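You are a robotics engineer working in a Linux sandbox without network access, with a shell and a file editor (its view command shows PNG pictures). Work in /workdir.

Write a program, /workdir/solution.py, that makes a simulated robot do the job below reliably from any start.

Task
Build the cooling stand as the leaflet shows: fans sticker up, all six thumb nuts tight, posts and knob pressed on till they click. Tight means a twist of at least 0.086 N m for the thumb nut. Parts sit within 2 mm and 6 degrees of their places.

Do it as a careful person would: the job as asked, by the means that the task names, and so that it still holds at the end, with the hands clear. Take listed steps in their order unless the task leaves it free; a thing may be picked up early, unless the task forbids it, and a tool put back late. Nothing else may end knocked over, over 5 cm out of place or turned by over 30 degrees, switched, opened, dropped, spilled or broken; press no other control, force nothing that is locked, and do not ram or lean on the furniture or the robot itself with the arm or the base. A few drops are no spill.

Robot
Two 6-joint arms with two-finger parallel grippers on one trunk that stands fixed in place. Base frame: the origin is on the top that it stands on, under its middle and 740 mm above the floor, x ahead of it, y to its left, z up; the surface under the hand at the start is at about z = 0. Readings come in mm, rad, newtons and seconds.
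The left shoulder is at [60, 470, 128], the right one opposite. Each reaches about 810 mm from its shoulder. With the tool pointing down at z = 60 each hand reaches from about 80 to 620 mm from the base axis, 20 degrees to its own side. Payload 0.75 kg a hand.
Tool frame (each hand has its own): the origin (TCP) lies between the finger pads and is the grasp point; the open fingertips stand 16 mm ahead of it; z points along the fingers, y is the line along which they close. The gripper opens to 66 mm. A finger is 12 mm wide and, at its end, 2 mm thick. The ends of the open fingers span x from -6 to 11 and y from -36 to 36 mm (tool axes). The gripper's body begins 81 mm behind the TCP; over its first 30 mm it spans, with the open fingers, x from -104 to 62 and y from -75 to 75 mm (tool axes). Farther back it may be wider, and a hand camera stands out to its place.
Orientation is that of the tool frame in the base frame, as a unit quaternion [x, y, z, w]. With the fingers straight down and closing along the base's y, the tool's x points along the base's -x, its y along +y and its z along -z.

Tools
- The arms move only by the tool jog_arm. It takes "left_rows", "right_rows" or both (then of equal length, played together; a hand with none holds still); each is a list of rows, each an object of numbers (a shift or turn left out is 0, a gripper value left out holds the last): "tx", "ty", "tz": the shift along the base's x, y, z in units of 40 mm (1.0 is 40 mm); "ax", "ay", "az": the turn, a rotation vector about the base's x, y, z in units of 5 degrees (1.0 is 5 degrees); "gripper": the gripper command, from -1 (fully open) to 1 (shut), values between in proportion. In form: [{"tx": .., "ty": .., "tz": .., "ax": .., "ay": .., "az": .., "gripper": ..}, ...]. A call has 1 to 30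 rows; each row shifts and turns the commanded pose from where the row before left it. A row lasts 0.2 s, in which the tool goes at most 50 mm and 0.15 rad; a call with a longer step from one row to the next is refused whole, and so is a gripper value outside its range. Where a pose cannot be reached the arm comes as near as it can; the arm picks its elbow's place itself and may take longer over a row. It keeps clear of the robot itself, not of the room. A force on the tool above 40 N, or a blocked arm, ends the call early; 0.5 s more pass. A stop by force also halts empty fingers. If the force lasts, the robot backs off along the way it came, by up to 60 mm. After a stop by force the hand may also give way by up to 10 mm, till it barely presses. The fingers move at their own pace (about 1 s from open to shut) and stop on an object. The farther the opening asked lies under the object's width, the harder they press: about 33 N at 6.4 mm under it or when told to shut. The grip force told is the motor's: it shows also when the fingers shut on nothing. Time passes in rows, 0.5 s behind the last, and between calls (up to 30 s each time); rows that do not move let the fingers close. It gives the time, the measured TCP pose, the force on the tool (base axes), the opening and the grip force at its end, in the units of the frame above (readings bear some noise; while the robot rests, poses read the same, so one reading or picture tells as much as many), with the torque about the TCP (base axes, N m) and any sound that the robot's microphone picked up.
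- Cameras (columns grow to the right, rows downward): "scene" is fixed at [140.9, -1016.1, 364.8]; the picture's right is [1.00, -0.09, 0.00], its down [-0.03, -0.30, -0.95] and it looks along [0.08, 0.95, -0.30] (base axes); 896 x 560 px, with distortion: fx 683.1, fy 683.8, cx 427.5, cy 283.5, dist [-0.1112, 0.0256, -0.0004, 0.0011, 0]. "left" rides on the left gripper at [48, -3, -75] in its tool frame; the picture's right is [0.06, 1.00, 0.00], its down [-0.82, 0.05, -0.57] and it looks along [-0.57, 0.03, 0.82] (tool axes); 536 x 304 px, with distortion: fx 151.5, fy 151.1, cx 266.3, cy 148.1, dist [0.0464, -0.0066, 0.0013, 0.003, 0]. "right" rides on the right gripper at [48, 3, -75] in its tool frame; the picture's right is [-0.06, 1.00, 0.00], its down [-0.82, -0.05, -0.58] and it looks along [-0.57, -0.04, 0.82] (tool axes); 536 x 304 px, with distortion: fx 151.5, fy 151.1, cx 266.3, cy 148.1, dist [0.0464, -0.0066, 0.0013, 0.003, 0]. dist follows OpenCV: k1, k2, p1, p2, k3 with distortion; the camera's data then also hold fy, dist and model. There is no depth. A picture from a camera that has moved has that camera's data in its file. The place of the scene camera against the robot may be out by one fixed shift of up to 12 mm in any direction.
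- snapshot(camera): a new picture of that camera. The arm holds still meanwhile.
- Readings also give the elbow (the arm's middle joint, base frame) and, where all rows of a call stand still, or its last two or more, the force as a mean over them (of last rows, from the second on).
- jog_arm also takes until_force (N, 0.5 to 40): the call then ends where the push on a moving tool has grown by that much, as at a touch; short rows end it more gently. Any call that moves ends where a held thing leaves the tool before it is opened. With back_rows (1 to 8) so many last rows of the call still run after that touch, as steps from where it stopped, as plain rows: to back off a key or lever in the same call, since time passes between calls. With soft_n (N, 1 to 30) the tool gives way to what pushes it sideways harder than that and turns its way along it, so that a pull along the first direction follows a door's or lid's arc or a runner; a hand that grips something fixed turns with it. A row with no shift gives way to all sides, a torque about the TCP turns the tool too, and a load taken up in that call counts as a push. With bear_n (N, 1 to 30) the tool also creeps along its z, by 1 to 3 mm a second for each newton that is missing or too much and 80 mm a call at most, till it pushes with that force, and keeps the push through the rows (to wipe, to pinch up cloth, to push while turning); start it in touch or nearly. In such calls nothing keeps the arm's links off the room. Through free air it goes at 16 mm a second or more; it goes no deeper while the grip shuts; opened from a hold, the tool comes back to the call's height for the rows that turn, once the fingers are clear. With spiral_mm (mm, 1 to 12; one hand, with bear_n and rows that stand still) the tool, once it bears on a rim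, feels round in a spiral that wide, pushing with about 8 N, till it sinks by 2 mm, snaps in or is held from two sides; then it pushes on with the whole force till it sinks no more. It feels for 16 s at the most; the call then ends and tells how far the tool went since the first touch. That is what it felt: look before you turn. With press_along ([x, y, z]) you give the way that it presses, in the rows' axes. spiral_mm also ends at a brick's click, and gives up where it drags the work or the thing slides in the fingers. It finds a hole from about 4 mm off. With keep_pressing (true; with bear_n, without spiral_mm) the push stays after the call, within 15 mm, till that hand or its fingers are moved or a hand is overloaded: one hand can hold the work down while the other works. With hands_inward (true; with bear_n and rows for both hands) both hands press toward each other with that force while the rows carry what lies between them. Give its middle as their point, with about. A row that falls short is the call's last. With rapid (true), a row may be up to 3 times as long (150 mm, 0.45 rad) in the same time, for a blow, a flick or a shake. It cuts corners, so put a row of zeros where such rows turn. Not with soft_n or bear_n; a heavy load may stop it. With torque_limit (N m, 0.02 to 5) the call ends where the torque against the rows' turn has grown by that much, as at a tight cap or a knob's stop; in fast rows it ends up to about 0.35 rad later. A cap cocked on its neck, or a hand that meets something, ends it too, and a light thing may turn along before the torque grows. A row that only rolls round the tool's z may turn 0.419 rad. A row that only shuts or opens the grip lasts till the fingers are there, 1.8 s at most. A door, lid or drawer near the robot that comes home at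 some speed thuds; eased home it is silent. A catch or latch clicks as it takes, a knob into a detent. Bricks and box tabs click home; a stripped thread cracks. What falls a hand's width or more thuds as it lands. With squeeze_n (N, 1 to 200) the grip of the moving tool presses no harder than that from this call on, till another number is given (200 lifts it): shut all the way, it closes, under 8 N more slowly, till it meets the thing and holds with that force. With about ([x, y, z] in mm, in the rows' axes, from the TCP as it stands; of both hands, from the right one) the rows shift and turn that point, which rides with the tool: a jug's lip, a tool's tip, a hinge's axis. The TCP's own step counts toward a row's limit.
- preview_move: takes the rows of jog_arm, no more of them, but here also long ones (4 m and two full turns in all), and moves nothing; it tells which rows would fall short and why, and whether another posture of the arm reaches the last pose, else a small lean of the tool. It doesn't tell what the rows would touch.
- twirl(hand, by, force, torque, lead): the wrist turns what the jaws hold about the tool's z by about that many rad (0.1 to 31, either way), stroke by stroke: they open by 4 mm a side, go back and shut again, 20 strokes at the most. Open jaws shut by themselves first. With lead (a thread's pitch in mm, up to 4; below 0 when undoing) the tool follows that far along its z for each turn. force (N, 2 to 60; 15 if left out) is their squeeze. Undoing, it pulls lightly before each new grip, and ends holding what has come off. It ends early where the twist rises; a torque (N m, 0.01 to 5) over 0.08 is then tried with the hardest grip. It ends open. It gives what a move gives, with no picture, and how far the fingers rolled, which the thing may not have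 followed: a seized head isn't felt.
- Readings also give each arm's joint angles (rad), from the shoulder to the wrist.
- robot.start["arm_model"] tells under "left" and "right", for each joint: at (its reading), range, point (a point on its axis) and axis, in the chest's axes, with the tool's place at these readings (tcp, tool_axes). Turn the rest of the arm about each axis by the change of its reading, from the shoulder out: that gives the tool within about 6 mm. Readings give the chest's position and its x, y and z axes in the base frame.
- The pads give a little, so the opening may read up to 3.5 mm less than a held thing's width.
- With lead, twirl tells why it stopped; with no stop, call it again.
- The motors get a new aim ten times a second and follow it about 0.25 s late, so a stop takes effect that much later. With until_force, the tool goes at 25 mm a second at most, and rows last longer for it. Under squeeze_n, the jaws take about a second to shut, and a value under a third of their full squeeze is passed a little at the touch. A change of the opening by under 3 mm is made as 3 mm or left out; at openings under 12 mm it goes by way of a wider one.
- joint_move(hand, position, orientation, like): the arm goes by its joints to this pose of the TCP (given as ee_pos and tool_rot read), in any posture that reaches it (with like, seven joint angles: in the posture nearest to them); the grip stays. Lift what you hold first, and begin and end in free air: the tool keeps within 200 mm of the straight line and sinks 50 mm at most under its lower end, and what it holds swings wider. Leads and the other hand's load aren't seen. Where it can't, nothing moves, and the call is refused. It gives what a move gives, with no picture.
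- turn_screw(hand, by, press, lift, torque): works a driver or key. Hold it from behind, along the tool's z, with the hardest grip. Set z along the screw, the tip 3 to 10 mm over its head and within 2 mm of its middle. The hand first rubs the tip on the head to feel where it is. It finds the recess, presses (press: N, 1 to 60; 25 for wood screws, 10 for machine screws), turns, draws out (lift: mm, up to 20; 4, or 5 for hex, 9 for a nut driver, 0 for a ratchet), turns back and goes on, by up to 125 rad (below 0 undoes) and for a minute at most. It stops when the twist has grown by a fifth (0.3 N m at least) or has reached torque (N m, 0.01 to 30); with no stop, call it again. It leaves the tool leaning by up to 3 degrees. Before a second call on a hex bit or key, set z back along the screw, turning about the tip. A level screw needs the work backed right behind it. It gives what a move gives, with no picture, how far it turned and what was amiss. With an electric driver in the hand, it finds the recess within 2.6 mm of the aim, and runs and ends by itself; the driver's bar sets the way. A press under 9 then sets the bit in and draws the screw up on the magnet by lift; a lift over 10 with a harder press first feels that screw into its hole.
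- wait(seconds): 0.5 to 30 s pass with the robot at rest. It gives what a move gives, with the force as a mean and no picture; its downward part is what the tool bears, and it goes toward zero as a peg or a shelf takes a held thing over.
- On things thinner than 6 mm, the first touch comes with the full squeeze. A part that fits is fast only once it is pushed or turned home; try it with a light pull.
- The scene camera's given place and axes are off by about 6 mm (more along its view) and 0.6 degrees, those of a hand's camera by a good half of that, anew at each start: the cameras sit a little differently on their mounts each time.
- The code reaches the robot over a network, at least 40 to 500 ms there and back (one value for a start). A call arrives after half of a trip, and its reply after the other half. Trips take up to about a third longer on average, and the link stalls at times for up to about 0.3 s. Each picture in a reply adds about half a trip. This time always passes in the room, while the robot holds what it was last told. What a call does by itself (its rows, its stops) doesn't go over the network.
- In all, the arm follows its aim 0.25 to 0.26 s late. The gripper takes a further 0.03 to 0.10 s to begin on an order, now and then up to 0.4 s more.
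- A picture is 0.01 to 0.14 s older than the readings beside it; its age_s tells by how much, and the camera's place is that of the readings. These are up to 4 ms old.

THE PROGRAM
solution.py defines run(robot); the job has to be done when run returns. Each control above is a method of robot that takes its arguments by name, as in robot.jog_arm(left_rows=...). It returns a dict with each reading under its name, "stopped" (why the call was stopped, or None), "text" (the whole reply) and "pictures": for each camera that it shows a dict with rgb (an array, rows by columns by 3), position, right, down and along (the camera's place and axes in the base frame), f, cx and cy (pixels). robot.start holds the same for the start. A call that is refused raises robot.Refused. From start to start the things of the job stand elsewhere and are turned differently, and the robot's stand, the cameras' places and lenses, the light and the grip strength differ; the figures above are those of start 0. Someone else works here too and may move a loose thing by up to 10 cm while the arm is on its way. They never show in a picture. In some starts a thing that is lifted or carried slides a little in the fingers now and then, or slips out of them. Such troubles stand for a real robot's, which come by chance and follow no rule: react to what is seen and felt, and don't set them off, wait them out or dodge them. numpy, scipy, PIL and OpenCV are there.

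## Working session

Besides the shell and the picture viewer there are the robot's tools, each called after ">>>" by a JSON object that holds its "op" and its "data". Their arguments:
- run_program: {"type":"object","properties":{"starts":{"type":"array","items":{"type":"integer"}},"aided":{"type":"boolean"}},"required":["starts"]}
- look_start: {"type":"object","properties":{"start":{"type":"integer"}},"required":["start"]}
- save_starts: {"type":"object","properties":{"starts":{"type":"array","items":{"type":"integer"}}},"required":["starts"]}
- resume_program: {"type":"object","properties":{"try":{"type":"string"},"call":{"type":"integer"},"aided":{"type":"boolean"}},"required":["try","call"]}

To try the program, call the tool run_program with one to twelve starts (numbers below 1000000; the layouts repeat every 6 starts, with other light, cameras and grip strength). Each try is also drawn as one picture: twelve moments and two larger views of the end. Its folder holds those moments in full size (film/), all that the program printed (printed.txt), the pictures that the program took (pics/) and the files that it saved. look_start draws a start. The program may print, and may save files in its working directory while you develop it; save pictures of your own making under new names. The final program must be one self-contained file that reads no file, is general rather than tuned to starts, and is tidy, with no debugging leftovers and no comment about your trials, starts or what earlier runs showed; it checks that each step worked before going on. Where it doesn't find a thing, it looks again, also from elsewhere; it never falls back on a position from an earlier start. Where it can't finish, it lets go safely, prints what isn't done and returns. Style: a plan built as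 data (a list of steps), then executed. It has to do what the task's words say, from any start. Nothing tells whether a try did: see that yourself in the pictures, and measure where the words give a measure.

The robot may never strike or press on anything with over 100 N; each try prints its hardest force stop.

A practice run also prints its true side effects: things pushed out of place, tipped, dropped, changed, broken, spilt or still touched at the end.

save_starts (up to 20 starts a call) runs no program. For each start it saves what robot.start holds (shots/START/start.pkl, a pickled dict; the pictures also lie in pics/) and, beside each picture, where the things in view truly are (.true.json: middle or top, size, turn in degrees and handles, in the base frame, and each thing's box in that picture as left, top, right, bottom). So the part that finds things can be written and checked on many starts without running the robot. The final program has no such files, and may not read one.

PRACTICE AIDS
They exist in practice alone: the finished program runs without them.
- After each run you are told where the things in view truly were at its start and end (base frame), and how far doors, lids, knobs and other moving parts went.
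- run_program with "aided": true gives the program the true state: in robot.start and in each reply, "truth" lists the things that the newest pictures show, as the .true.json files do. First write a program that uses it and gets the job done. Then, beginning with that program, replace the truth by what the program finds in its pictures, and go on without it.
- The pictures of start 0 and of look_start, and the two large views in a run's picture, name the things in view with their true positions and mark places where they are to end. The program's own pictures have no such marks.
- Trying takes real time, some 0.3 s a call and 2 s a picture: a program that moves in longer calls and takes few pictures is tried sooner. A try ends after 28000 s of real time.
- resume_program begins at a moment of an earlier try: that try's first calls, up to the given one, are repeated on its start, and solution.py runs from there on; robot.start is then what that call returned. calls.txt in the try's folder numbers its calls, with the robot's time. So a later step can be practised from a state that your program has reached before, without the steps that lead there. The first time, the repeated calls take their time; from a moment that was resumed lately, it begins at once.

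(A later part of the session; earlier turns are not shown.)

View /workdir/v/scenes.png

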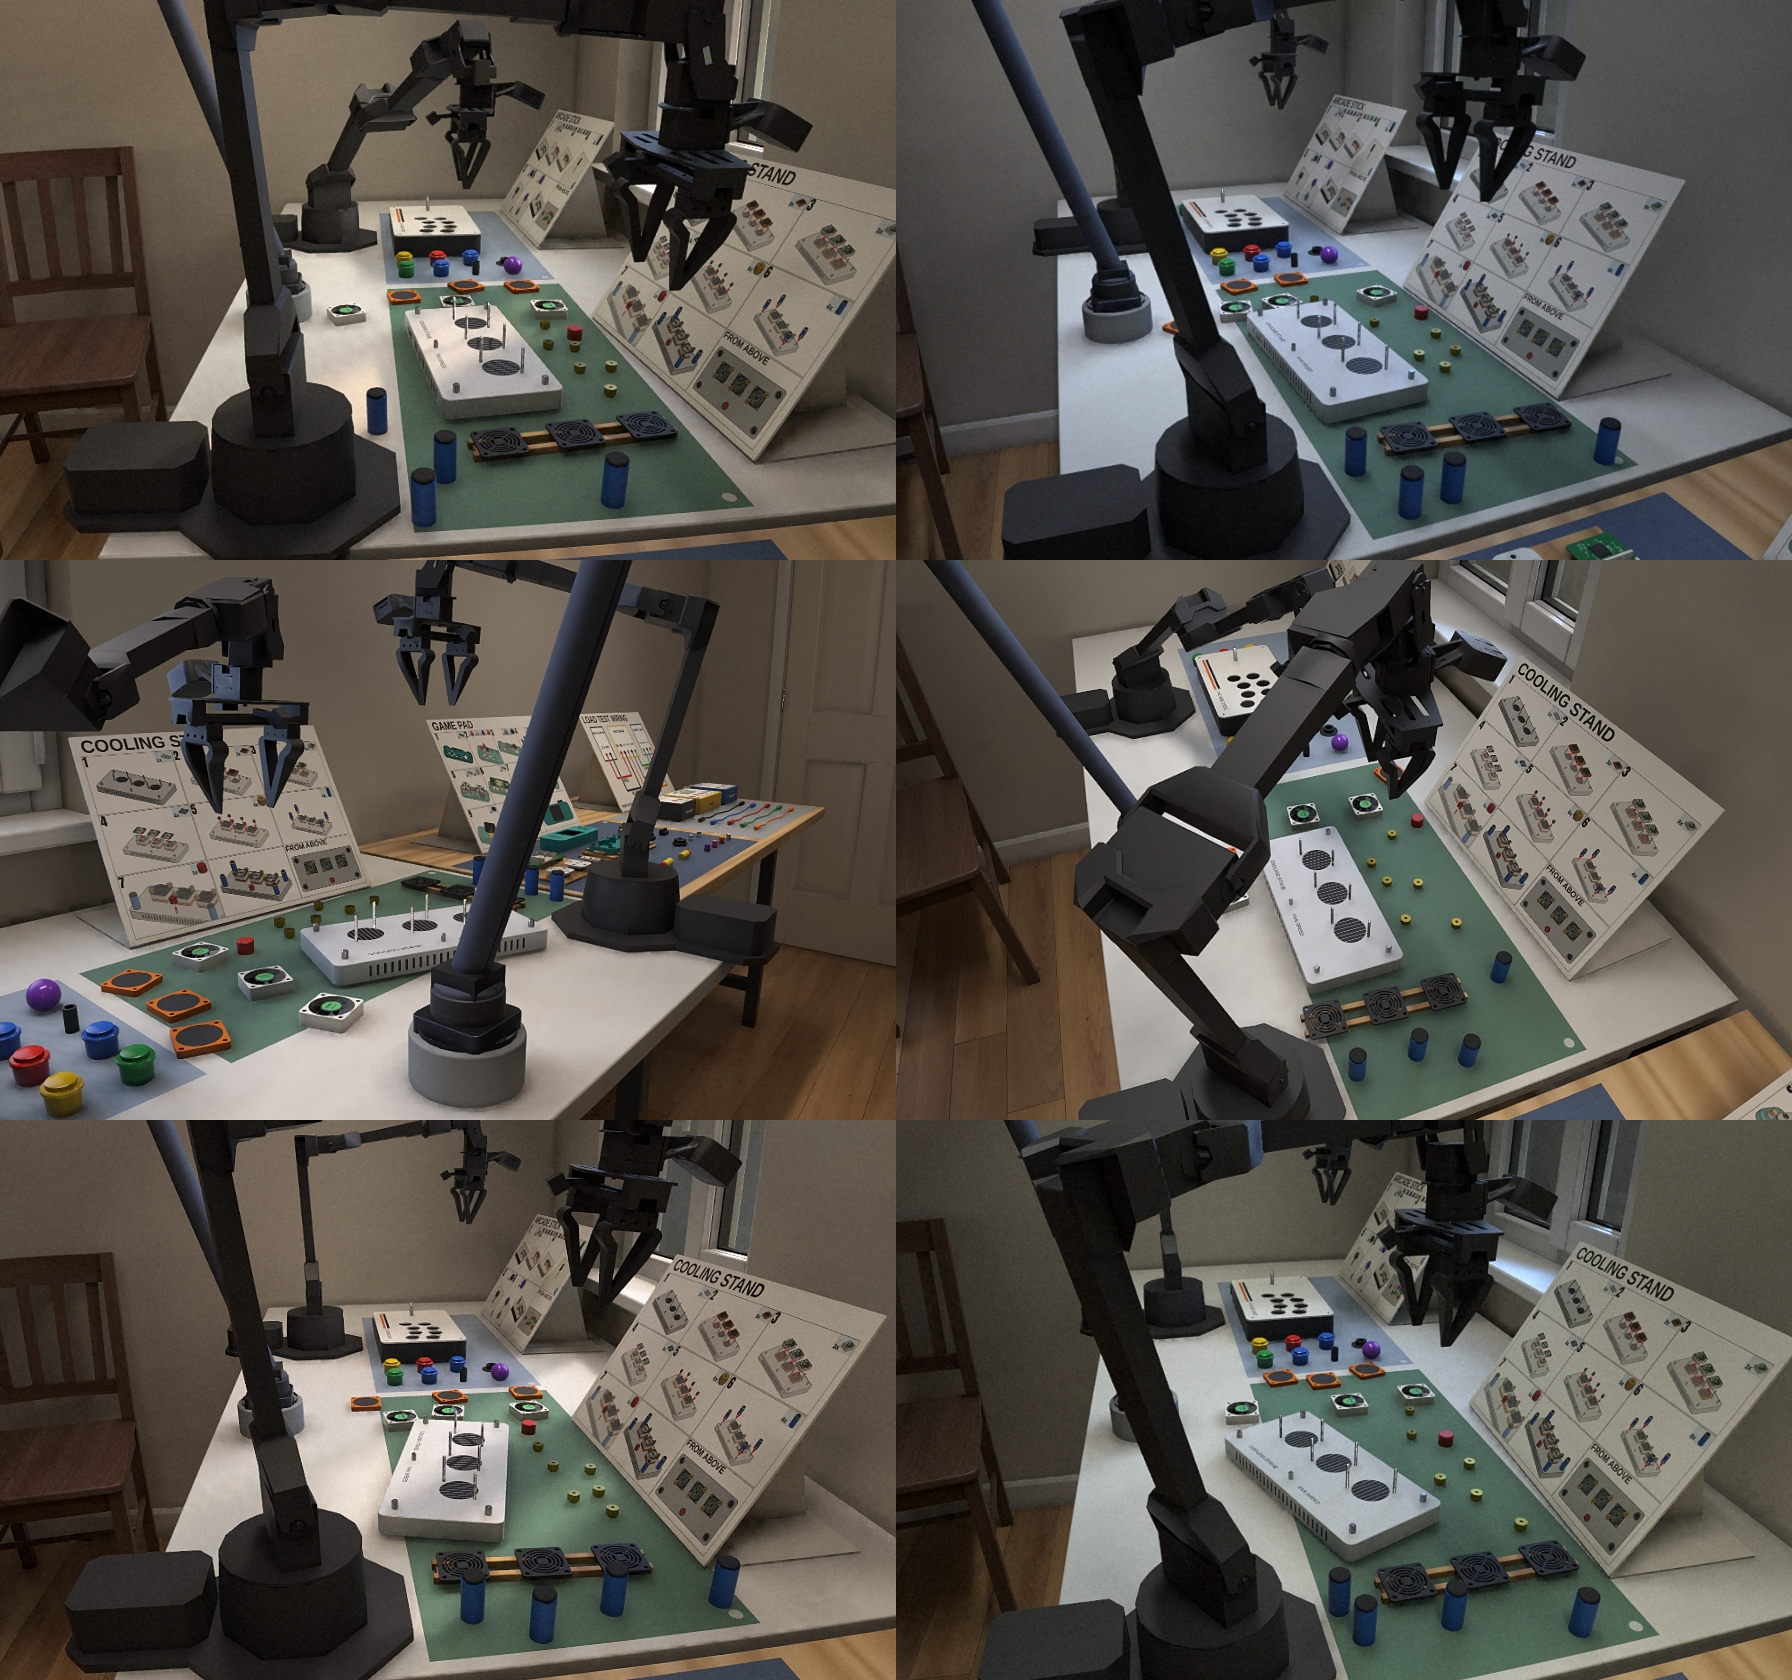

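View /workdir/v/hands.png

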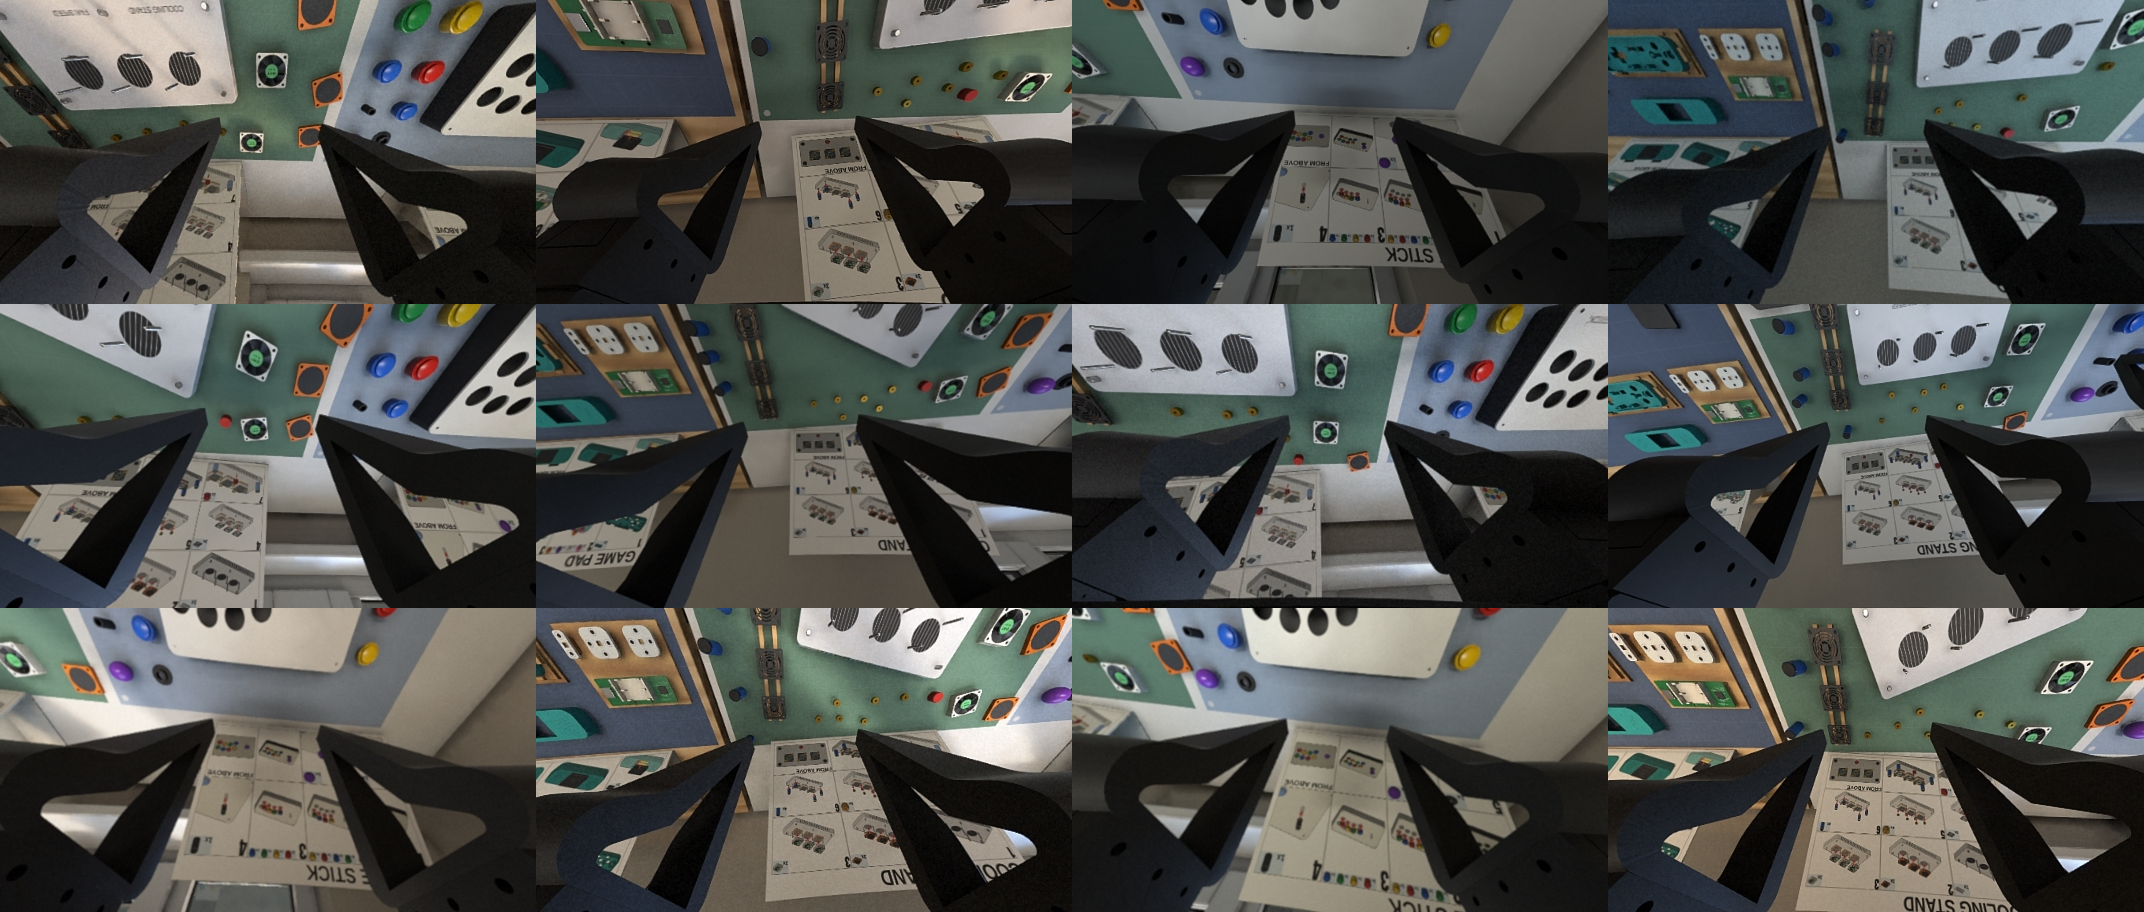

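```bash
cd /workdir; python3 -c "
from PIL import Image
ims=[Image.open(f'shots/{i}/pics/000_scene.png') for i in range(6,20)]
W=Image.new('RGB',(597*3,373*5))
for i,im in enumerate(ims): W.paste(im.resize((597,373),Image.LANCZOS),((i%3)*597,(i//3)*373))
W.save('v/scenes.png')
a=Image.open('shots/5/pics/000_scene.png').crop((570,110,896,470)).resize((326*3,360*3),Image.LANCZOS)
b=Image.open('shots/2/pics/000_scene.png').crop((60,150,386,510)).resize((326*3,360*3),Image.LANCZOS)
W=Image.new('RGB',(326*6,1080)); W.paste(a,(0,0)); W.paste(b,(978,0)); W.save('v/leaf.png')
"
python3 - <<'E'
import json,pickle,numpy as np
from scipy.spatial.transform import Rotation as R
np.set_printoptions(precision=3,suppress=True,linewidth=200)
for s in range(20):
    d=pickle.load(open(f'shots/{s}/start.pkl','rb'))
    for h in ('left','right'):
        p=d['pictures'][h]; Rt=R.from_quat(d[h+'_tool_rot']).as_matrix()
        print(s,h,p['rgb'].shape,p['f'],p['fy'],p['cx'],p['cy'],p['dist'],Rt.T@(p['position']-d[h+'_ee_pos']),Rt.T@p['along'],Rt.T@p['right'],d[h+'_gripper_width'])
    p=d['pictures']['scene']; print('   scene',p['rgb'].shape,p['f'],p['position'],p['dist'])
E
```

```text
0 left (304, 536, 3) 151.5 151.1 266.3 148.1 [ 0.046 -0.007  0.001  0.003  0.   ] [ 48.742  -3.316 -73.554] [-0.574  0.034  0.818] [0.059 0.998 0.   ] 66.0
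0 right (304, 536, 3) 151.5 151.1 266.3 148.1 [ 0.046 -0.007  0.001  0.003  0.   ] [ 47.544   2.349 -74.124] [-0.574 -0.037  0.818] [-0.061  0.998  0.002] 66.0
   scene (560, 896, 3) 683.1 [  140.9 -1016.1   364.8] [-0.111  0.026 -0.     0.001  0.   ]
1 left (304, 536, 3) 151.5 151.1 266.3 148.1 [ 0.046 -0.007  0.001  0.003  0.   ] [ 47.788  -1.952 -73.736] [-0.574  0.035  0.818] [ 0.06   0.998 -0.001] 65.9
1 right (304, 536, 3) 151.5 151.1 266.3 148.1 [ 0.046 -0.007  0.001  0.003  0.   ] [ 48.29    3.147 -74.322] [-0.573 -0.033  0.819] [-0.06   0.998 -0.001] 65.9
   scene (560, 896, 3) 678.9 [ -34.4 -954.7  408.3] [-0.111  0.026 -0.     0.001  0.   ]
2 left (304, 536, 3) 151.5 151.1 266.3 148.1 [ 0.046 -0.007  0.001  0.003  0.   ] [ 49.486  -2.275 -73.045] [-0.575  0.034  0.817] [ 0.059  0.998 -0.   ] 66.0
2 right (304, 536, 3) 151.5 151.1 266.3 148.1 [ 0.046 -0.007  0.001  0.003  0.   ] [ 48.19    2.698 -74.228] [-0.574 -0.036  0.818] [-0.062  0.998  0.   ] 66.0
   scene (560, 896, 3) 708.6 [-322.3  442.7  312. ] [-0.111  0.026 -0.     0.001  0.   ]
3 left (304, 536, 3) 151.5 151.1 266.3 148.1 [ 0.046 -0.007  0.001  0.003  0.   ] [ 47.382  -1.968 -73.157] [-0.576  0.035  0.817] [ 0.06   0.998 -0.   ] 65.9
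3 right (304, 536, 3) 151.5 151.1 266.3 148.1 [ 0.046 -0.007  0.001  0.003  0.   ] [ 48.146   3.554 -74.135] [-0.574 -0.034  0.818] [-0.06   0.998 -0.001] 65.9
   scene (560, 896, 3) 637.8 [  37.  -807.9  728.6] [-0.111  0.026 -0.     0.001  0.   ]
4 left (304, 536, 3) 151.5 151.1 266.3 148.1 [ 0.046 -0.007  0.001  0.003  0.   ] [ 48.232  -1.749 -73.325] [-0.575  0.035  0.818] [0.061 0.998 0.   ] 66.0
4 right (304, 536, 3) 151.5 151.1 266.3 148.1 [ 0.046 -0.007  0.001  0.003  0.   ] [ 48.533   3.048 -74.129] [-0.575 -0.033  0.818] [-0.06   0.998 -0.001] 66.0
   scene (560, 896, 3) 655.8 [ 113.2 -976.   398.1] [-0.111  0.026 -0.     0.001  0.   ]
5 left (304, 536, 3) 151.5 151.1 266.3 148.1 [ 0.046 -0.007  0.001  0.003  0.   ] [ 48.934  -1.7   -73.114] [-0.575  0.036  0.817] [ 0.061  0.998 -0.   ] 66.0
5 right (304, 536, 3) 151.5 151.1 266.3 148.1 [ 0.046 -0.007  0.001  0.003  0.   ] [ 48.938   2.502 -73.718] [-0.575 -0.033  0.817] [-0.059  0.998 -0.001] 66.0
   scene (560, 896, 3) 657.3 [  49.1 -909.6  470.8] [-0.111  0.026 -0.     0.001  0.   ]
6 left (304, 536, 3) 151.5 151.1 266.3 148.1 [ 0.046 -0.007  0.001  0.003  0.   ] [ 48.943  -2.614 -73.744] [-0.575  0.034  0.818] [0.061 0.998 0.001] 65.9
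6 right (304, 536, 3) 151.5 151.1 266.3 148.1 [ 0.046 -0.007  0.001  0.003  0.   ] [ 48.244   2.251 -74.126] [-0.574 -0.034  0.818] [-0.059  0.998  0.   ] 65.9
   scene (560, 896, 3) 604.2 [ -94.5 -166.8  970.7] [-0.111  0.026 -0.     0.001  0.   ]
7 left (304, 536, 3) 151.5 151.1 266.3 148.1 [ 0.046 -0.007  0.001  0.003  0.   ] [ 48.784  -1.656 -73.123] [-0.574  0.033  0.818] [0.058 0.998 0.001] 66.0
7 right (304, 536, 3) 151.5 151.1 266.3 148.1 [ 0.046 -0.007  0.001  0.003  0.   ] [ 48.393   2.252 -73.92 ] [-0.574 -0.034  0.818] [-0.06   0.998 -0.001] 66.0
   scene (560, 896, 3) 708.6 [-130.6  -89.7 1471.4] [-0.111  0.026 -0.     0.001  0.   ]
8 left (304, 536, 3) 151.5 151.1 266.3 148.1 [ 0.046 -0.007  0.001  0.003  0.   ] [ 47.496  -3.758 -73.743] [-0.573  0.034  0.819] [0.059 0.998 0.   ] 66.0
8 right (304, 536, 3) 151.5 151.1 266.3 148.1 [ 0.046 -0.007  0.001  0.003  0.   ] [ 47.334   3.398 -73.844] [-0.572 -0.033  0.82 ] [-0.06   0.998 -0.001] 66.0
   scene (560, 896, 3) 666.1 [ -15.6 -956.1  404.7] [-0.111  0.026 -0.     0.001  0.   ]
9 left (304, 536, 3) 151.5 151.1 266.3 148.1 [ 0.046 -0.007  0.001  0.003  0.   ] [ 47.396  -3.759 -73.331] [-0.573  0.035  0.819] [ 0.06   0.998 -0.001] 66.0
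9 right (304, 536, 3) 151.5 151.1 266.3 148.1 [ 0.046 -0.007  0.001  0.003  0.   ] [ 47.294   3.303 -74.038] [-0.574 -0.033  0.818] [-0.059  0.998 -0.001] 66.0
   scene (560, 896, 3) 677.7 [ 190.6 -981.5  352.7] [-0.111  0.026 -0.     0.001  0.   ]
10 left (304, 536, 3) 151.5 151.1 266.3 148.1 [ 0.046 -0.007  0.001  0.003  0.   ] [ 48.385  -1.649 -73.319] [-0.573  0.034  0.819] [0.06  0.998 0.001] 66.1
10 right (304, 536, 3) 151.5 151.1 266.3 148.1 [ 0.046 -0.007  0.001  0.003  0.   ] [ 48.689   3.001 -73.818] [-0.575 -0.035  0.817] [-0.06   0.998  0.001] 66.1
   scene (560, 896, 3) 708.6 [ -94.1 -862.7  562.9] [-0.111  0.026 -0.     0.001  0.   ]
11 left (304, 536, 3) 151.5 151.1 266.3 148.1 [ 0.046 -0.007  0.001  0.003  0.   ] [ 49.236  -2.4   -73.311] [-0.572  0.034  0.819] [0.06  0.998 0.   ] 65.9
11 right (304, 536, 3) 151.5 151.1 266.3 148.1 [ 0.046 -0.007  0.001  0.003  0.   ] [ 48.292   2.051 -74.121] [-0.573 -0.033  0.819] [-0.06   0.998 -0.001] 65.9
   scene (560, 896, 3) 708.6 [-163.9  548.2  862.8] [-0.111  0.026 -0.     0.001  0.   ]
12 left (304, 536, 3) 151.5 151.1 266.3 148.1 [ 0.046 -0.007  0.001  0.003  0.   ] [ 49.287  -2.8   -73.208] [-0.576  0.035  0.817] [ 0.06   0.998 -0.001] 65.9
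12 right (304, 536, 3) 151.5 151.1 266.3 148.1 [ 0.046 -0.007  0.001  0.003  0.   ] [ 47.94    2.348 -73.72 ] [-0.574 -0.034  0.818] [-0.06   0.998 -0.   ] 65.9
   scene (560, 896, 3) 664.9 [ -24.    31.5 1127.7] [-0.111  0.026 -0.     0.001  0.   ]
13 left (304, 536, 3) 151.5 151.1 266.3 148.1 [ 0.046 -0.007  0.001  0.003  0.   ] [ 47.883  -1.653 -73.334] [-0.574  0.033  0.818] [0.06  0.998 0.002] 66.0
13 right (304, 536, 3) 151.5 151.1 266.3 148.1 [ 0.046 -0.007  0.001  0.003  0.   ] [ 48.281   3.144 -74.022] [-0.573 -0.036  0.819] [-0.061  0.998  0.001] 66.0
   scene (560, 896, 3) 708.6 [  19.4 -214.  1131.3] [-0.111  0.026 -0.     0.001  0.   ]
14 left (304, 536, 3) 151.5 151.1 266.3 148.1 [ 0.046 -0.007  0.001  0.003  0.   ] [ 48.544  -4.057 -73.327] [-0.574  0.034  0.818] [0.06  0.998 0.001] 66.1
14 right (304, 536, 3) 151.5 151.1 266.3 148.1 [ 0.046 -0.007  0.001  0.003  0.   ] [ 47.69    2.348 -74.236] [-0.575 -0.033  0.817] [-0.06   0.998 -0.001] 66.1
   scene (560, 896, 3) 568.9 [ -32.4  114.3 1118.5] [-0.111  0.026 -0.     0.001  0.   ]
15 left (304, 536, 3) 151.5 151.1 266.3 148.1 [ 0.046 -0.007  0.001  0.003  0.   ] [ 49.337  -3.053 -73.417] [-0.574  0.035  0.818] [0.061 0.998 0.001] 66.0
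15 right (304, 536, 3) 151.5 151.1 266.3 148.1 [ 0.046 -0.007  0.001  0.003  0.   ] [ 48.091   2.047 -74.222] [-0.573 -0.035  0.819] [-0.06   0.998  0.   ] 66.0
   scene (560, 896, 3) 663.0 [ -85.9  -74.2 1122.3] [-0.111  0.026 -0.     0.001  0.   ]
16 left (304, 536, 3) 151.5 151.1 266.3 148.1 [ 0.046 -0.007  0.001  0.003  0.   ] [ 46.987  -2.345 -73.831] [-0.573  0.033  0.819] [0.06  0.998 0.002] 66.0
16 right (304, 536, 3) 151.5 151.1 266.3 148.1 [ 0.046 -0.007  0.001  0.003  0.   ] [ 47.996   2.957 -73.828] [-0.574 -0.034  0.818] [-0.059  0.998  0.   ] 66.0
   scene (560, 896, 3) 643.3 [ -23.5  -57.2 1118.2] [-0.111  0.026 -0.     0.001  0.   ]
17 left (304, 536, 3) 151.5 151.1 266.3 148.1 [ 0.046 -0.007  0.001  0.003  0.   ] [ 48.038  -4.2   -73.523] [-0.574  0.032  0.819] [0.059 0.998 0.002] 66.1
17 right (304, 536, 3) 151.5 151.1 266.3 148.1 [ 0.046 -0.007  0.001  0.003  0.   ] [ 47.345   2.703 -74.029] [-0.574 -0.035  0.818] [-0.06   0.998  0.001] 66.1
   scene (560, 896, 3) 610.3 [  48.8 -110.9 1123.4] [-0.111  0.026 -0.     0.001  0.   ]
18 left (304, 536, 3) 151.5 151.1 266.3 148.1 [ 0.046 -0.007  0.001  0.003  0.   ] [ 48.341  -4.117 -73.466] [-0.573  0.034  0.819] [0.059 0.998 0.   ] 66.0
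18 right (304, 536, 3) 151.5 151.1 266.3 148.1 [ 0.046 -0.007  0.001  0.003  0.   ] [ 47.448   2.85  -74.535] [-0.573 -0.036  0.819] [-0.061  0.998  0.001] 66.0
   scene (560, 896, 3) 708.6 [-109.5  569.6  319.5] [-0.111  0.026 -0.     0.001  0.   ]
19 left (304, 536, 3) 151.5 151.1 266.3 148.1 [ 0.046 -0.007  0.001  0.003  0.   ] [ 48.985  -2.914 -73.766] [-0.575  0.033  0.817] [0.06  0.998 0.002] 66.1
19 right (304, 536, 3) 151.5 151.1 266.3 148.1 [ 0.046 -0.007  0.001  0.003  0.   ] [ 47.79    2.248 -74.235] [-0.575 -0.036  0.818] [-0.061  0.998  0.001] 66.1
   scene (560, 896, 3) 676.9 [   0.1 -966.5  454.1] [-0.111  0.026 -0.     0.001  0.   ]
```

View /workdir/v/scenes.png

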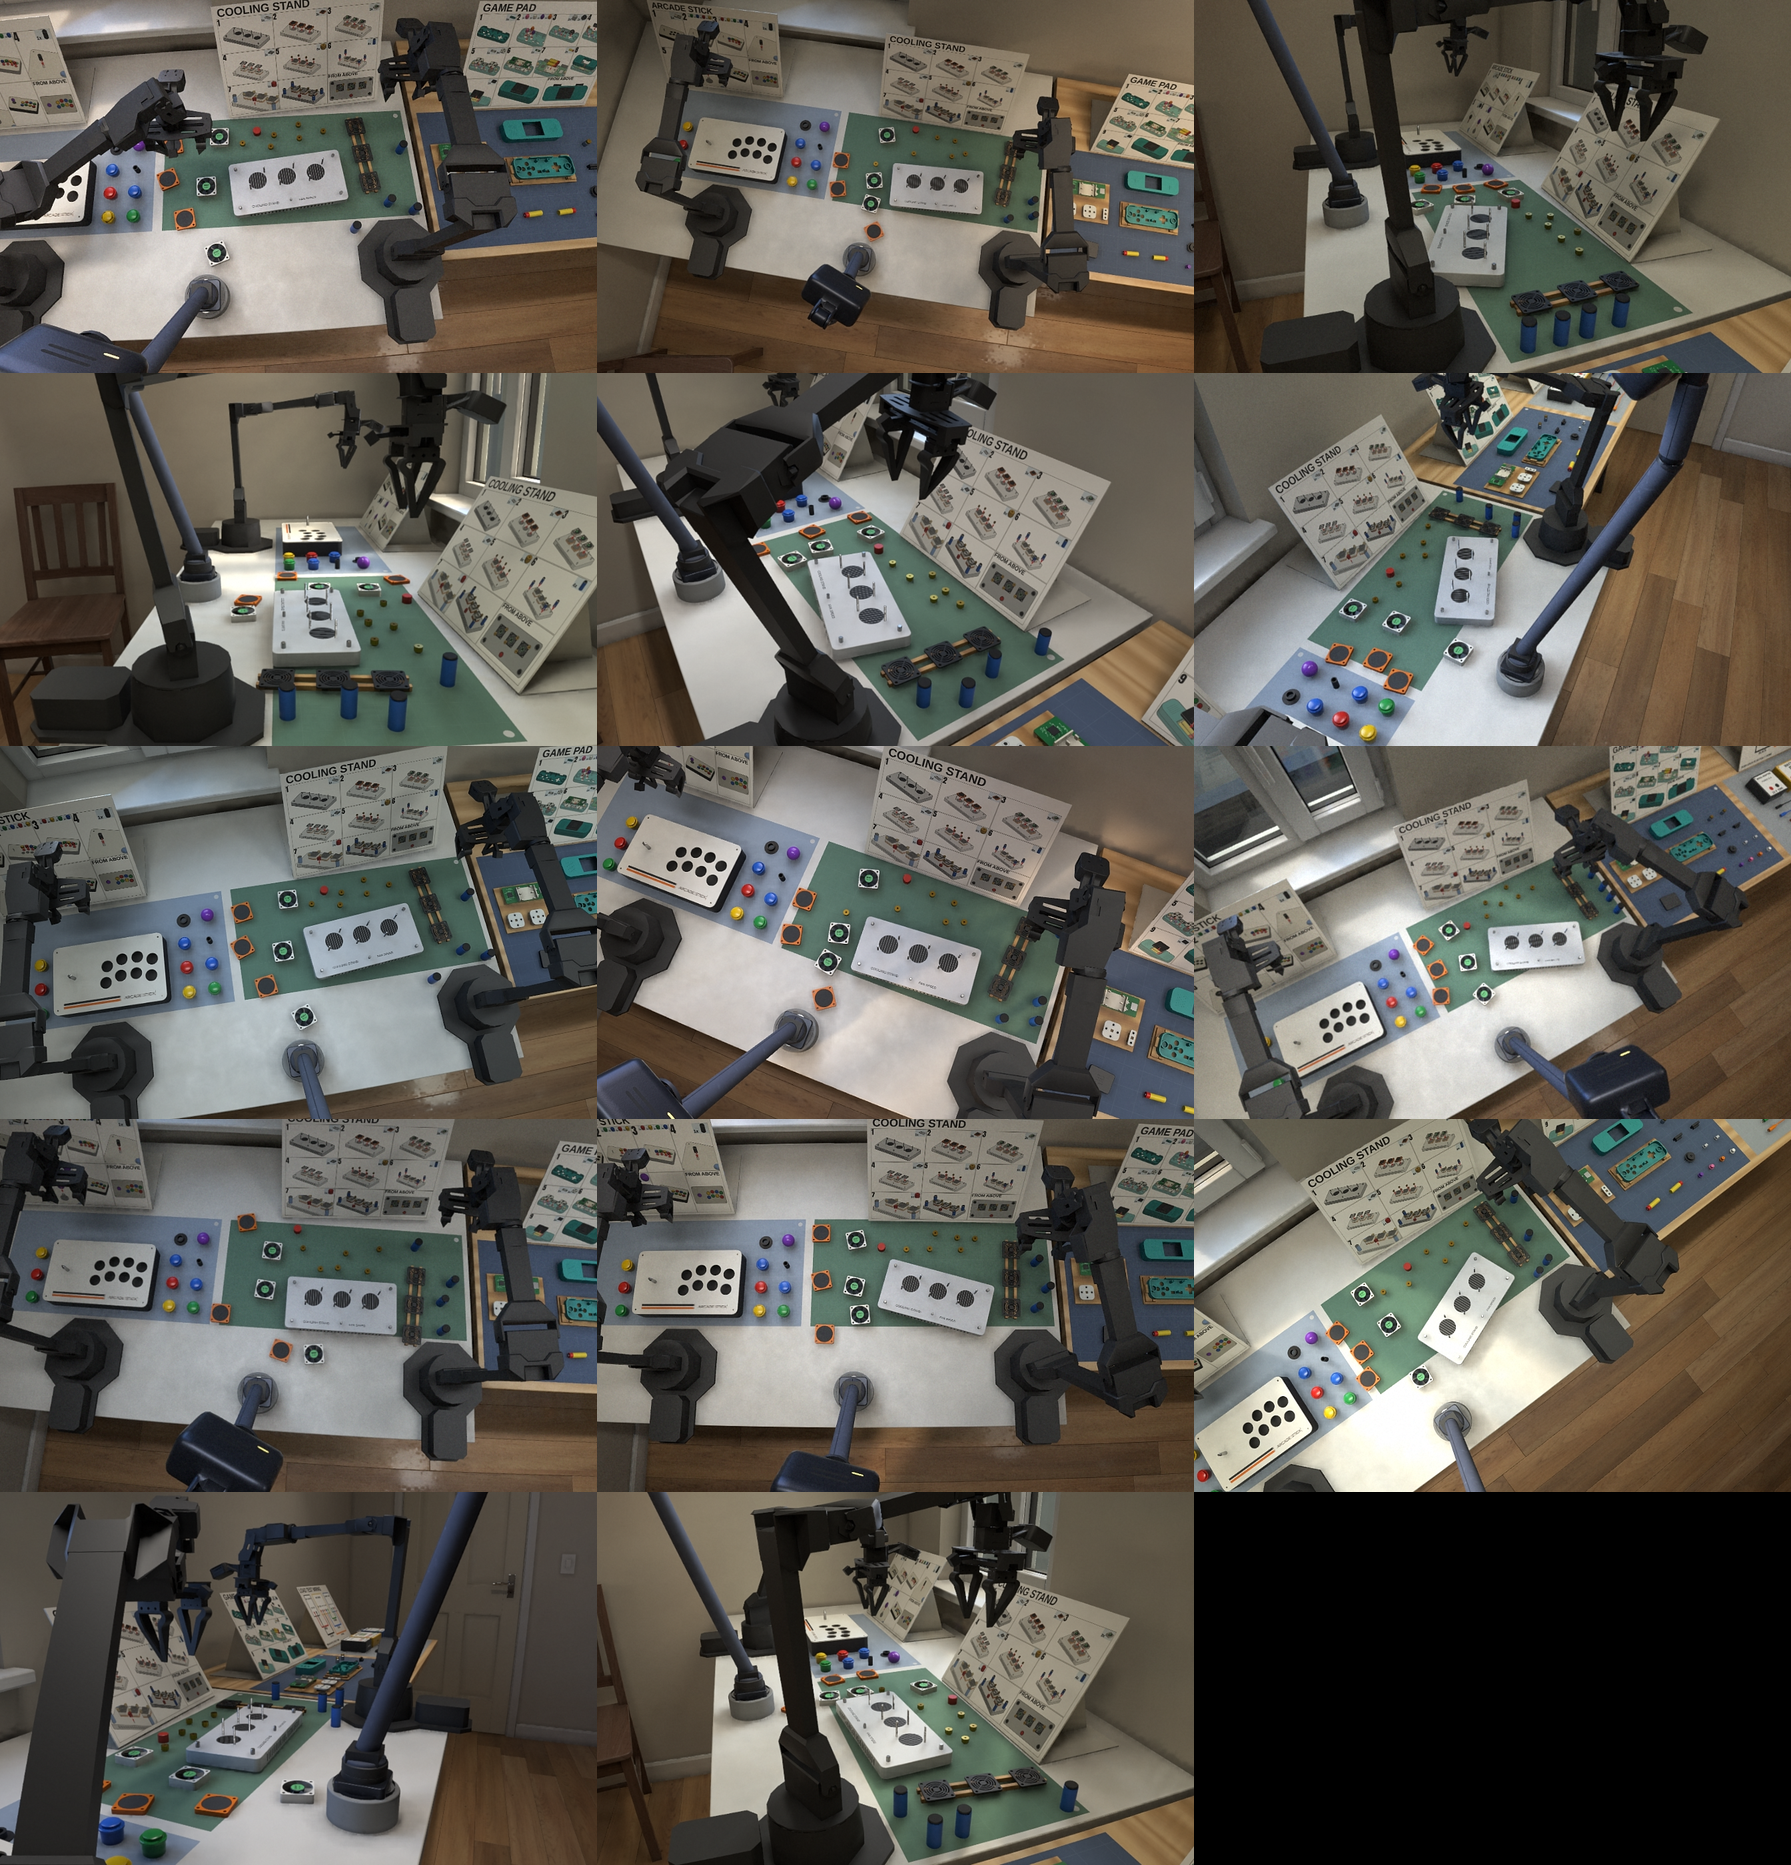

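View /workdir/v/leaf.png

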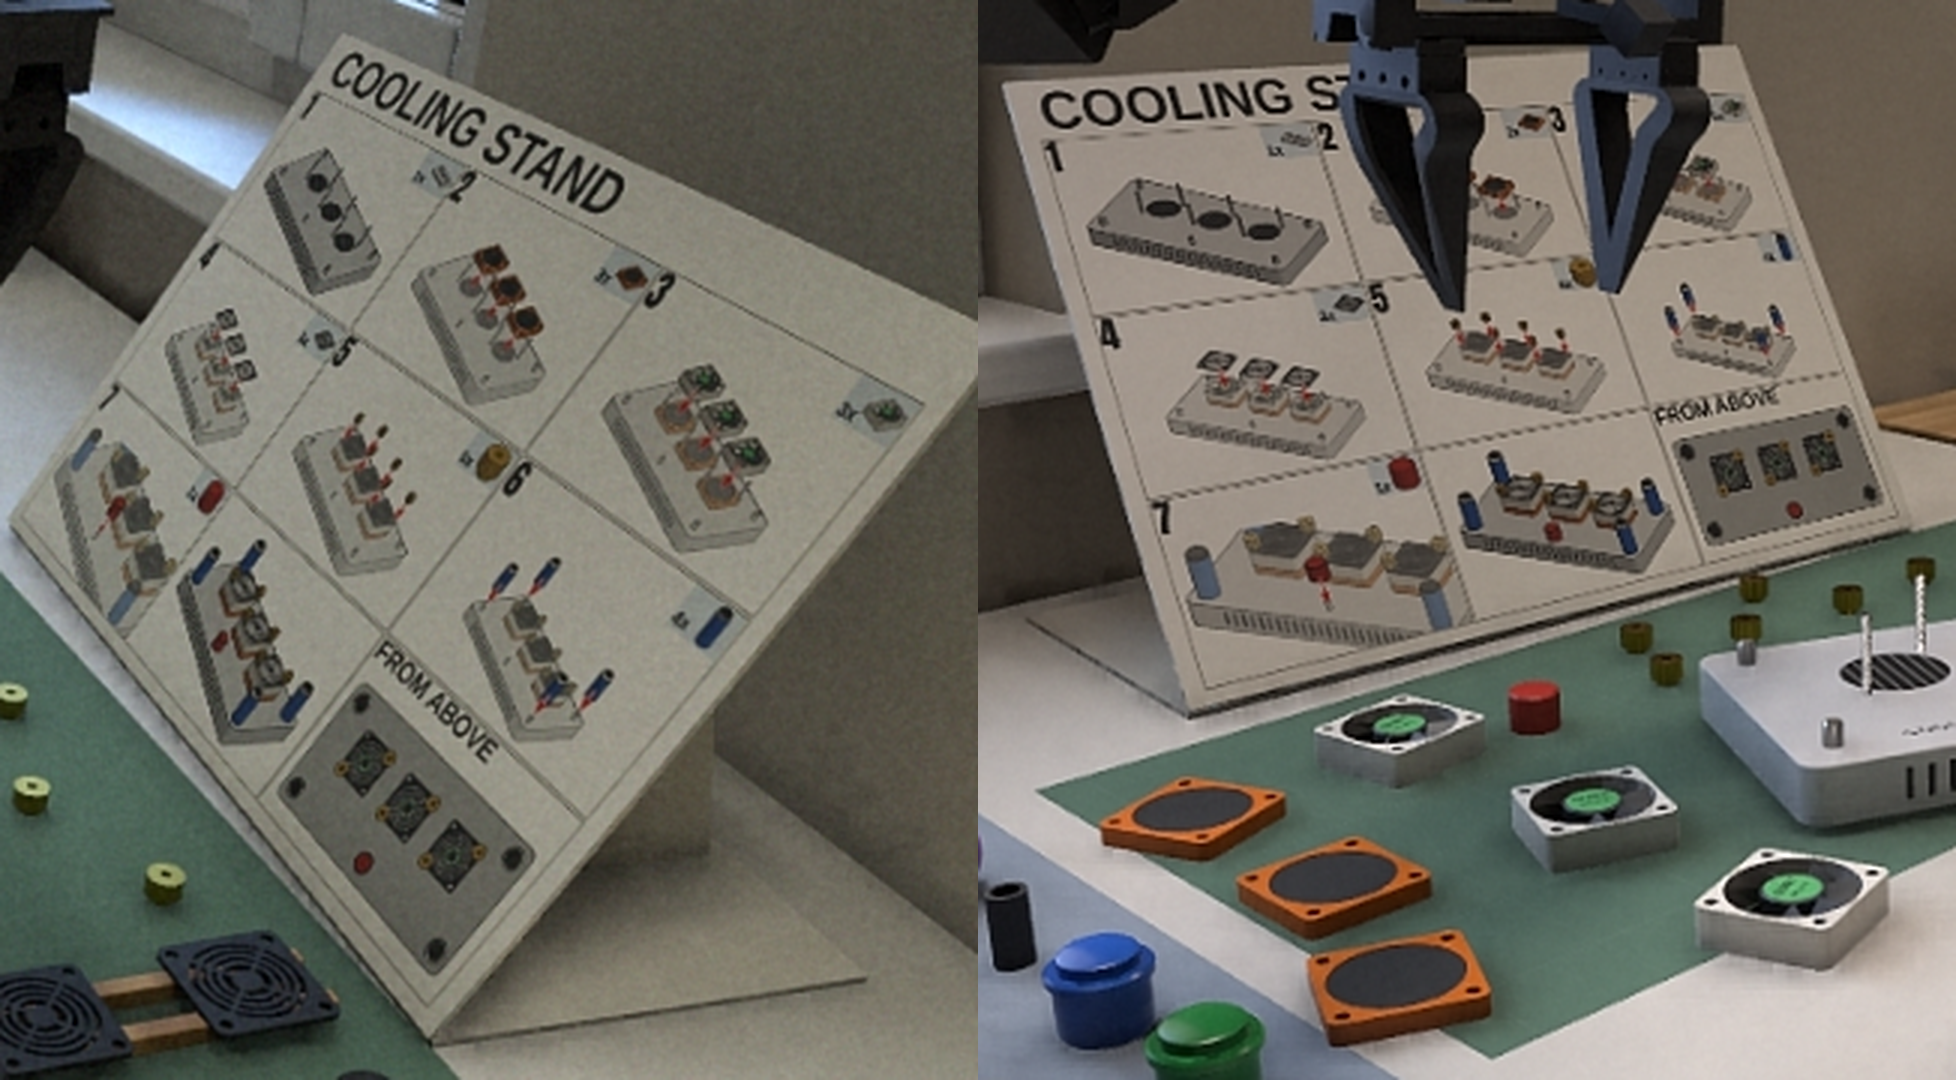

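```bash
cd /workdir; cat > solution.py <<'E'
import numpy as np, pickle, time
from scipy.spatial.transform import Rotation as R
np.set_printoptions(precision=3,suppress=True,linewidth=200)
LOG=[]
def run(robot):
    st={'r':robot.start}
    def call(name,**k):
        t=time.time()
        r=getattr(robot,name)(**k); st['r']=r
        LOG.append((name,k,r)); return r
    def pose(h='right'):
        r=st['r']; return np.array(r[h+'_ee_pos']),R.from_quat(r[h+'_tool_rot'])
    def move(dp,dr=(0,0,0),n=None,g=None,**k):
        dp=np.array(dp,float);dr=np.array(dr,float)
        n=n or int(max(1,np.ceil(np.linalg.norm(dp)/25),np.ceil(np.linalg.norm(dr)/0.1)))
        row=dict(zip(('tx','ty','tz','ax','ay','az'),[float(x) for x in np.r_[dp/40/n,np.degrees(dr)/5/n]]))
        if g is not None: row['gripper']=g
        return call('jog_arm',right_rows=[row]*n,**k)
    def goto(p,yaw=0):
        p0,r0=pose()
        rt=R.from_euler('z',yaw,degrees=True)*R.from_quat([0,1,0,0])
        r=move(np.array(p)-p0,(rt*r0.inv()).as_rotvec())
        p1,r1=pose()
        print('goto',p,yaw,'err',p1-p,np.degrees((r1*rt.inv()).as_rotvec()),r['right_wrist_force'],r['t'],r['stopped'],list(r['pictures']))
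        return r
    r=goto((330,-400,200))
    print(r['text'])
    for p,y in [((274,-206,200),0),((274,-206,130),0),((274,-206,90),0),((290,-140,90),5),((290,-270,90),5),((274,-206,110),90),((274,-206,110),-90)]:
        goto(p,y); r=call('snapshot',camera='right')
    print(r['text'])
    goto((290,-206,120),0)
    for ax in range(3):
        for s in (0.3,0.3,0.3,0.3,1,1,1,3,3,-0.3,-0.3,-1,-1,-1,-1,-3,-3):
            p0,r0=pose(); d=np.zeros(3); d[ax]=s
            r=move(d); p1,r1=pose()
            print(ax,s,p1-p0,np.degrees((r1*r0.inv()).as_rotvec()),r['right_wrist_force'],r['t'])
    for p,y in [((349,-411,120),0),((349,-411,45),0),((349,-411,120),0),((400,-246,120),0),((400,-246,40),0),((400,-246,120),0),((280,4,120),0),((280,4,45),0),((280,4,120),0),((390,-130,120),0),((390,-130,50),0),((390,-130,150),0),((260,-500,150),0),((260,-500,90),0)]:
        goto(p,y); r=call('snapshot',camera='right')
    pickle.dump(LOG,open('log.pkl','wb'))
E
```

```text
(no output)
```

>>> {"op": "run_program", "data": {"starts": [0], "aided": true}}

```text
start 0: the program crashed; ended at 4 s after 3 calls; force stops 0; side effects: none; picture: runs/002_start0/film.png
truly, at the start (base frame, mm): cooling stand base middle [274.0, -206.0, 31.0], turned -85.0 degrees; dust filter middle [198.0, 60.0, 4.0], turned -81.0 degrees; white fan middle [104.0, -21.0, 8.0], turned -71.0 degrees; finger guard middle [268.0, -420.0, 11.0], turned -84.0 degrees; dust filter middle [309.0, 107.0, 4.0], turned -69.0 degrees; white fan middle [280.0, 4.0, 8.0], turned -89.0 degrees; finger guard middle [349.0, -411.0, 11.0], turned -84.0 degrees; dust filter middle [406.0, 96.0, 4.0], turned -80.0 degrees; white fan middle [421.0, -31.0, 8.0], turned -92.0 degrees; finger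 guard middle [431.0, -402.0, 11.0], turned -84.0 degrees; thumb nut middle [419.0, -179.0, 6.0], turned 127.0 degrees; thumb nut middle [399.0, -93.0, 6.0], turned 96.0 degrees; thumb nut middle [384.0, -168.0, 6.0], turned 99.0 degrees; thumb nut middle [405.0, -246.0, 6.0], turned 80.0 degrees; thumb nut middle [447.0, -247.0, 6.0], turned 80.0 degrees; thumb nut middle [422.0, -313.0, 6.0], turned 66.0 degrees
truly, at the end (base frame, mm): cooling stand base middle [274.0, -206.0, 31.0], turned -85.0 degrees; dust filter middle [198.0, 60.0, 4.0], turned -81.0 degrees; white fan middle [104.0, -21.0, 8.0], turned -71.0 degrees; finger guard middle [268.0, -420.0, 11.0], turned -84.0 degrees; dust filter middle [309.0, 107.0, 4.0], turned -69.0 degrees; white fan middle [280.0, 4.0, 8.0], turned -89.0 degrees; finger guard middle [349.0, -411.0, 11.0], turned -84.0 degrees; dust filter middle [406.0, 96.0, 4.0], turned -80.0 degrees; white fan middle [421.0, -31.0, 8.0], turned -92.0 degrees; finger guard middle [431.0, -402.0, 11.0], turned -84.0 degrees; thumb nut middle [419.0, -179.0, 6.0], turned 127.0 degrees; thumb nut middle [399.0, -93.0, 6.0], turned 96.0 degrees; thumb nut middle [384.0, -168.0, 6.0], turned 99.0 degrees; thumb nut middle [405.0, -246.0, 6.0], turned 80.0 degrees; thumb nut middle [447.0, -247.0, 6.0], turned 80.0 degrees; thumb nut middle [422.0, -313.0, 6.0], turned 66.0 degrees
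goto (330, -400, 200) 0 err [ 1.7 -1.3 -0.9] [-0.229  0.802  0.   ] [12.3, 2.2, 5.0] 1.4 None []
t: 1.4
left_ee_pos: [291.1, -6.8, 209.7]
left_tool_rot: [0.0, 1.0, 0.013, -0.006]
left_wrist_force: [0.4, 0.6, -3.5]
left_moment: [-0.28, -0.03, -0.04]
left_gripper_width: 66.0
left_grip_force: 0.0
left_joint angles: [1.119, 0.841, 0.0, 0.297, 0.0, 2.032, 1.119]
left_elbow: [175.0, 233.1, 284.1]
right_ee_pos: [331.7, -401.3, 199.1]
right_tool_rot: [0.0, 1.0, -0.002, -0.007]
right_wrist_force: [12.3, 2.2, 5.0]
right_moment: [-0.05, 0.35, 0.02]
right_gripper_width: 66.0
right_grip_force: 0.0
right_joint angles: [0.248, -0.244, 0.0, 1.93, 0.0, 1.47, 0.246]
right_elbow: [45.9, -474.0, 433.8]
right joints allow a turn about the tool's z of: [2.793, -3.316]
chest position: [0.0, -0.2, 128.1]
chest axes: [[1.0, 0.0, 0.0], [0.0, 1.0, 0.0], [0.0, 0.0, 1.0]]
goto (274, -206, 200) 0 err [-1.4 -3.6  1.8] [-0.344 -1.031  0.   ] [-7.1, -10.2, -5.2] 3.7 None []
Traceback (most recent call last):
  File "solution.py", line 29, in run
    goto(p,y); r=call('snapshot',camera='right')
    ~~~~^^^^^
  File "solution.py", line 20, in goto
    p0,r0=pose()
          ~~~~^^
  File "solution.py", line 12, in pose
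    r=st['r']; return np.array(r[h+'_ee_pos']),R.from_quat(r[h+'_tool_rot'])
                               ~^^^^^^^^^^^^^
KeyError: 'right_ee_pos'
```

```bash
cd /workdir; python3 - <<'E'
s=open('solution.py').read()
s=s.replace("r=getattr(robot,name)(**k); st['r']=r","r=getattr(robot,name)(**k)\n        if name!='snapshot': st['r']=r")
open('solution.py','w').write(s)
E
ls runs/002_start0; cat runs/002_start0/calls.txt | cut -c1-200
```

```text
calls.txt
film
film.png
pics
printed.txt
solution.py
1 1.4 s jog_arm
2 3.7 s jog_arm
3 3.8 s snapshot
```

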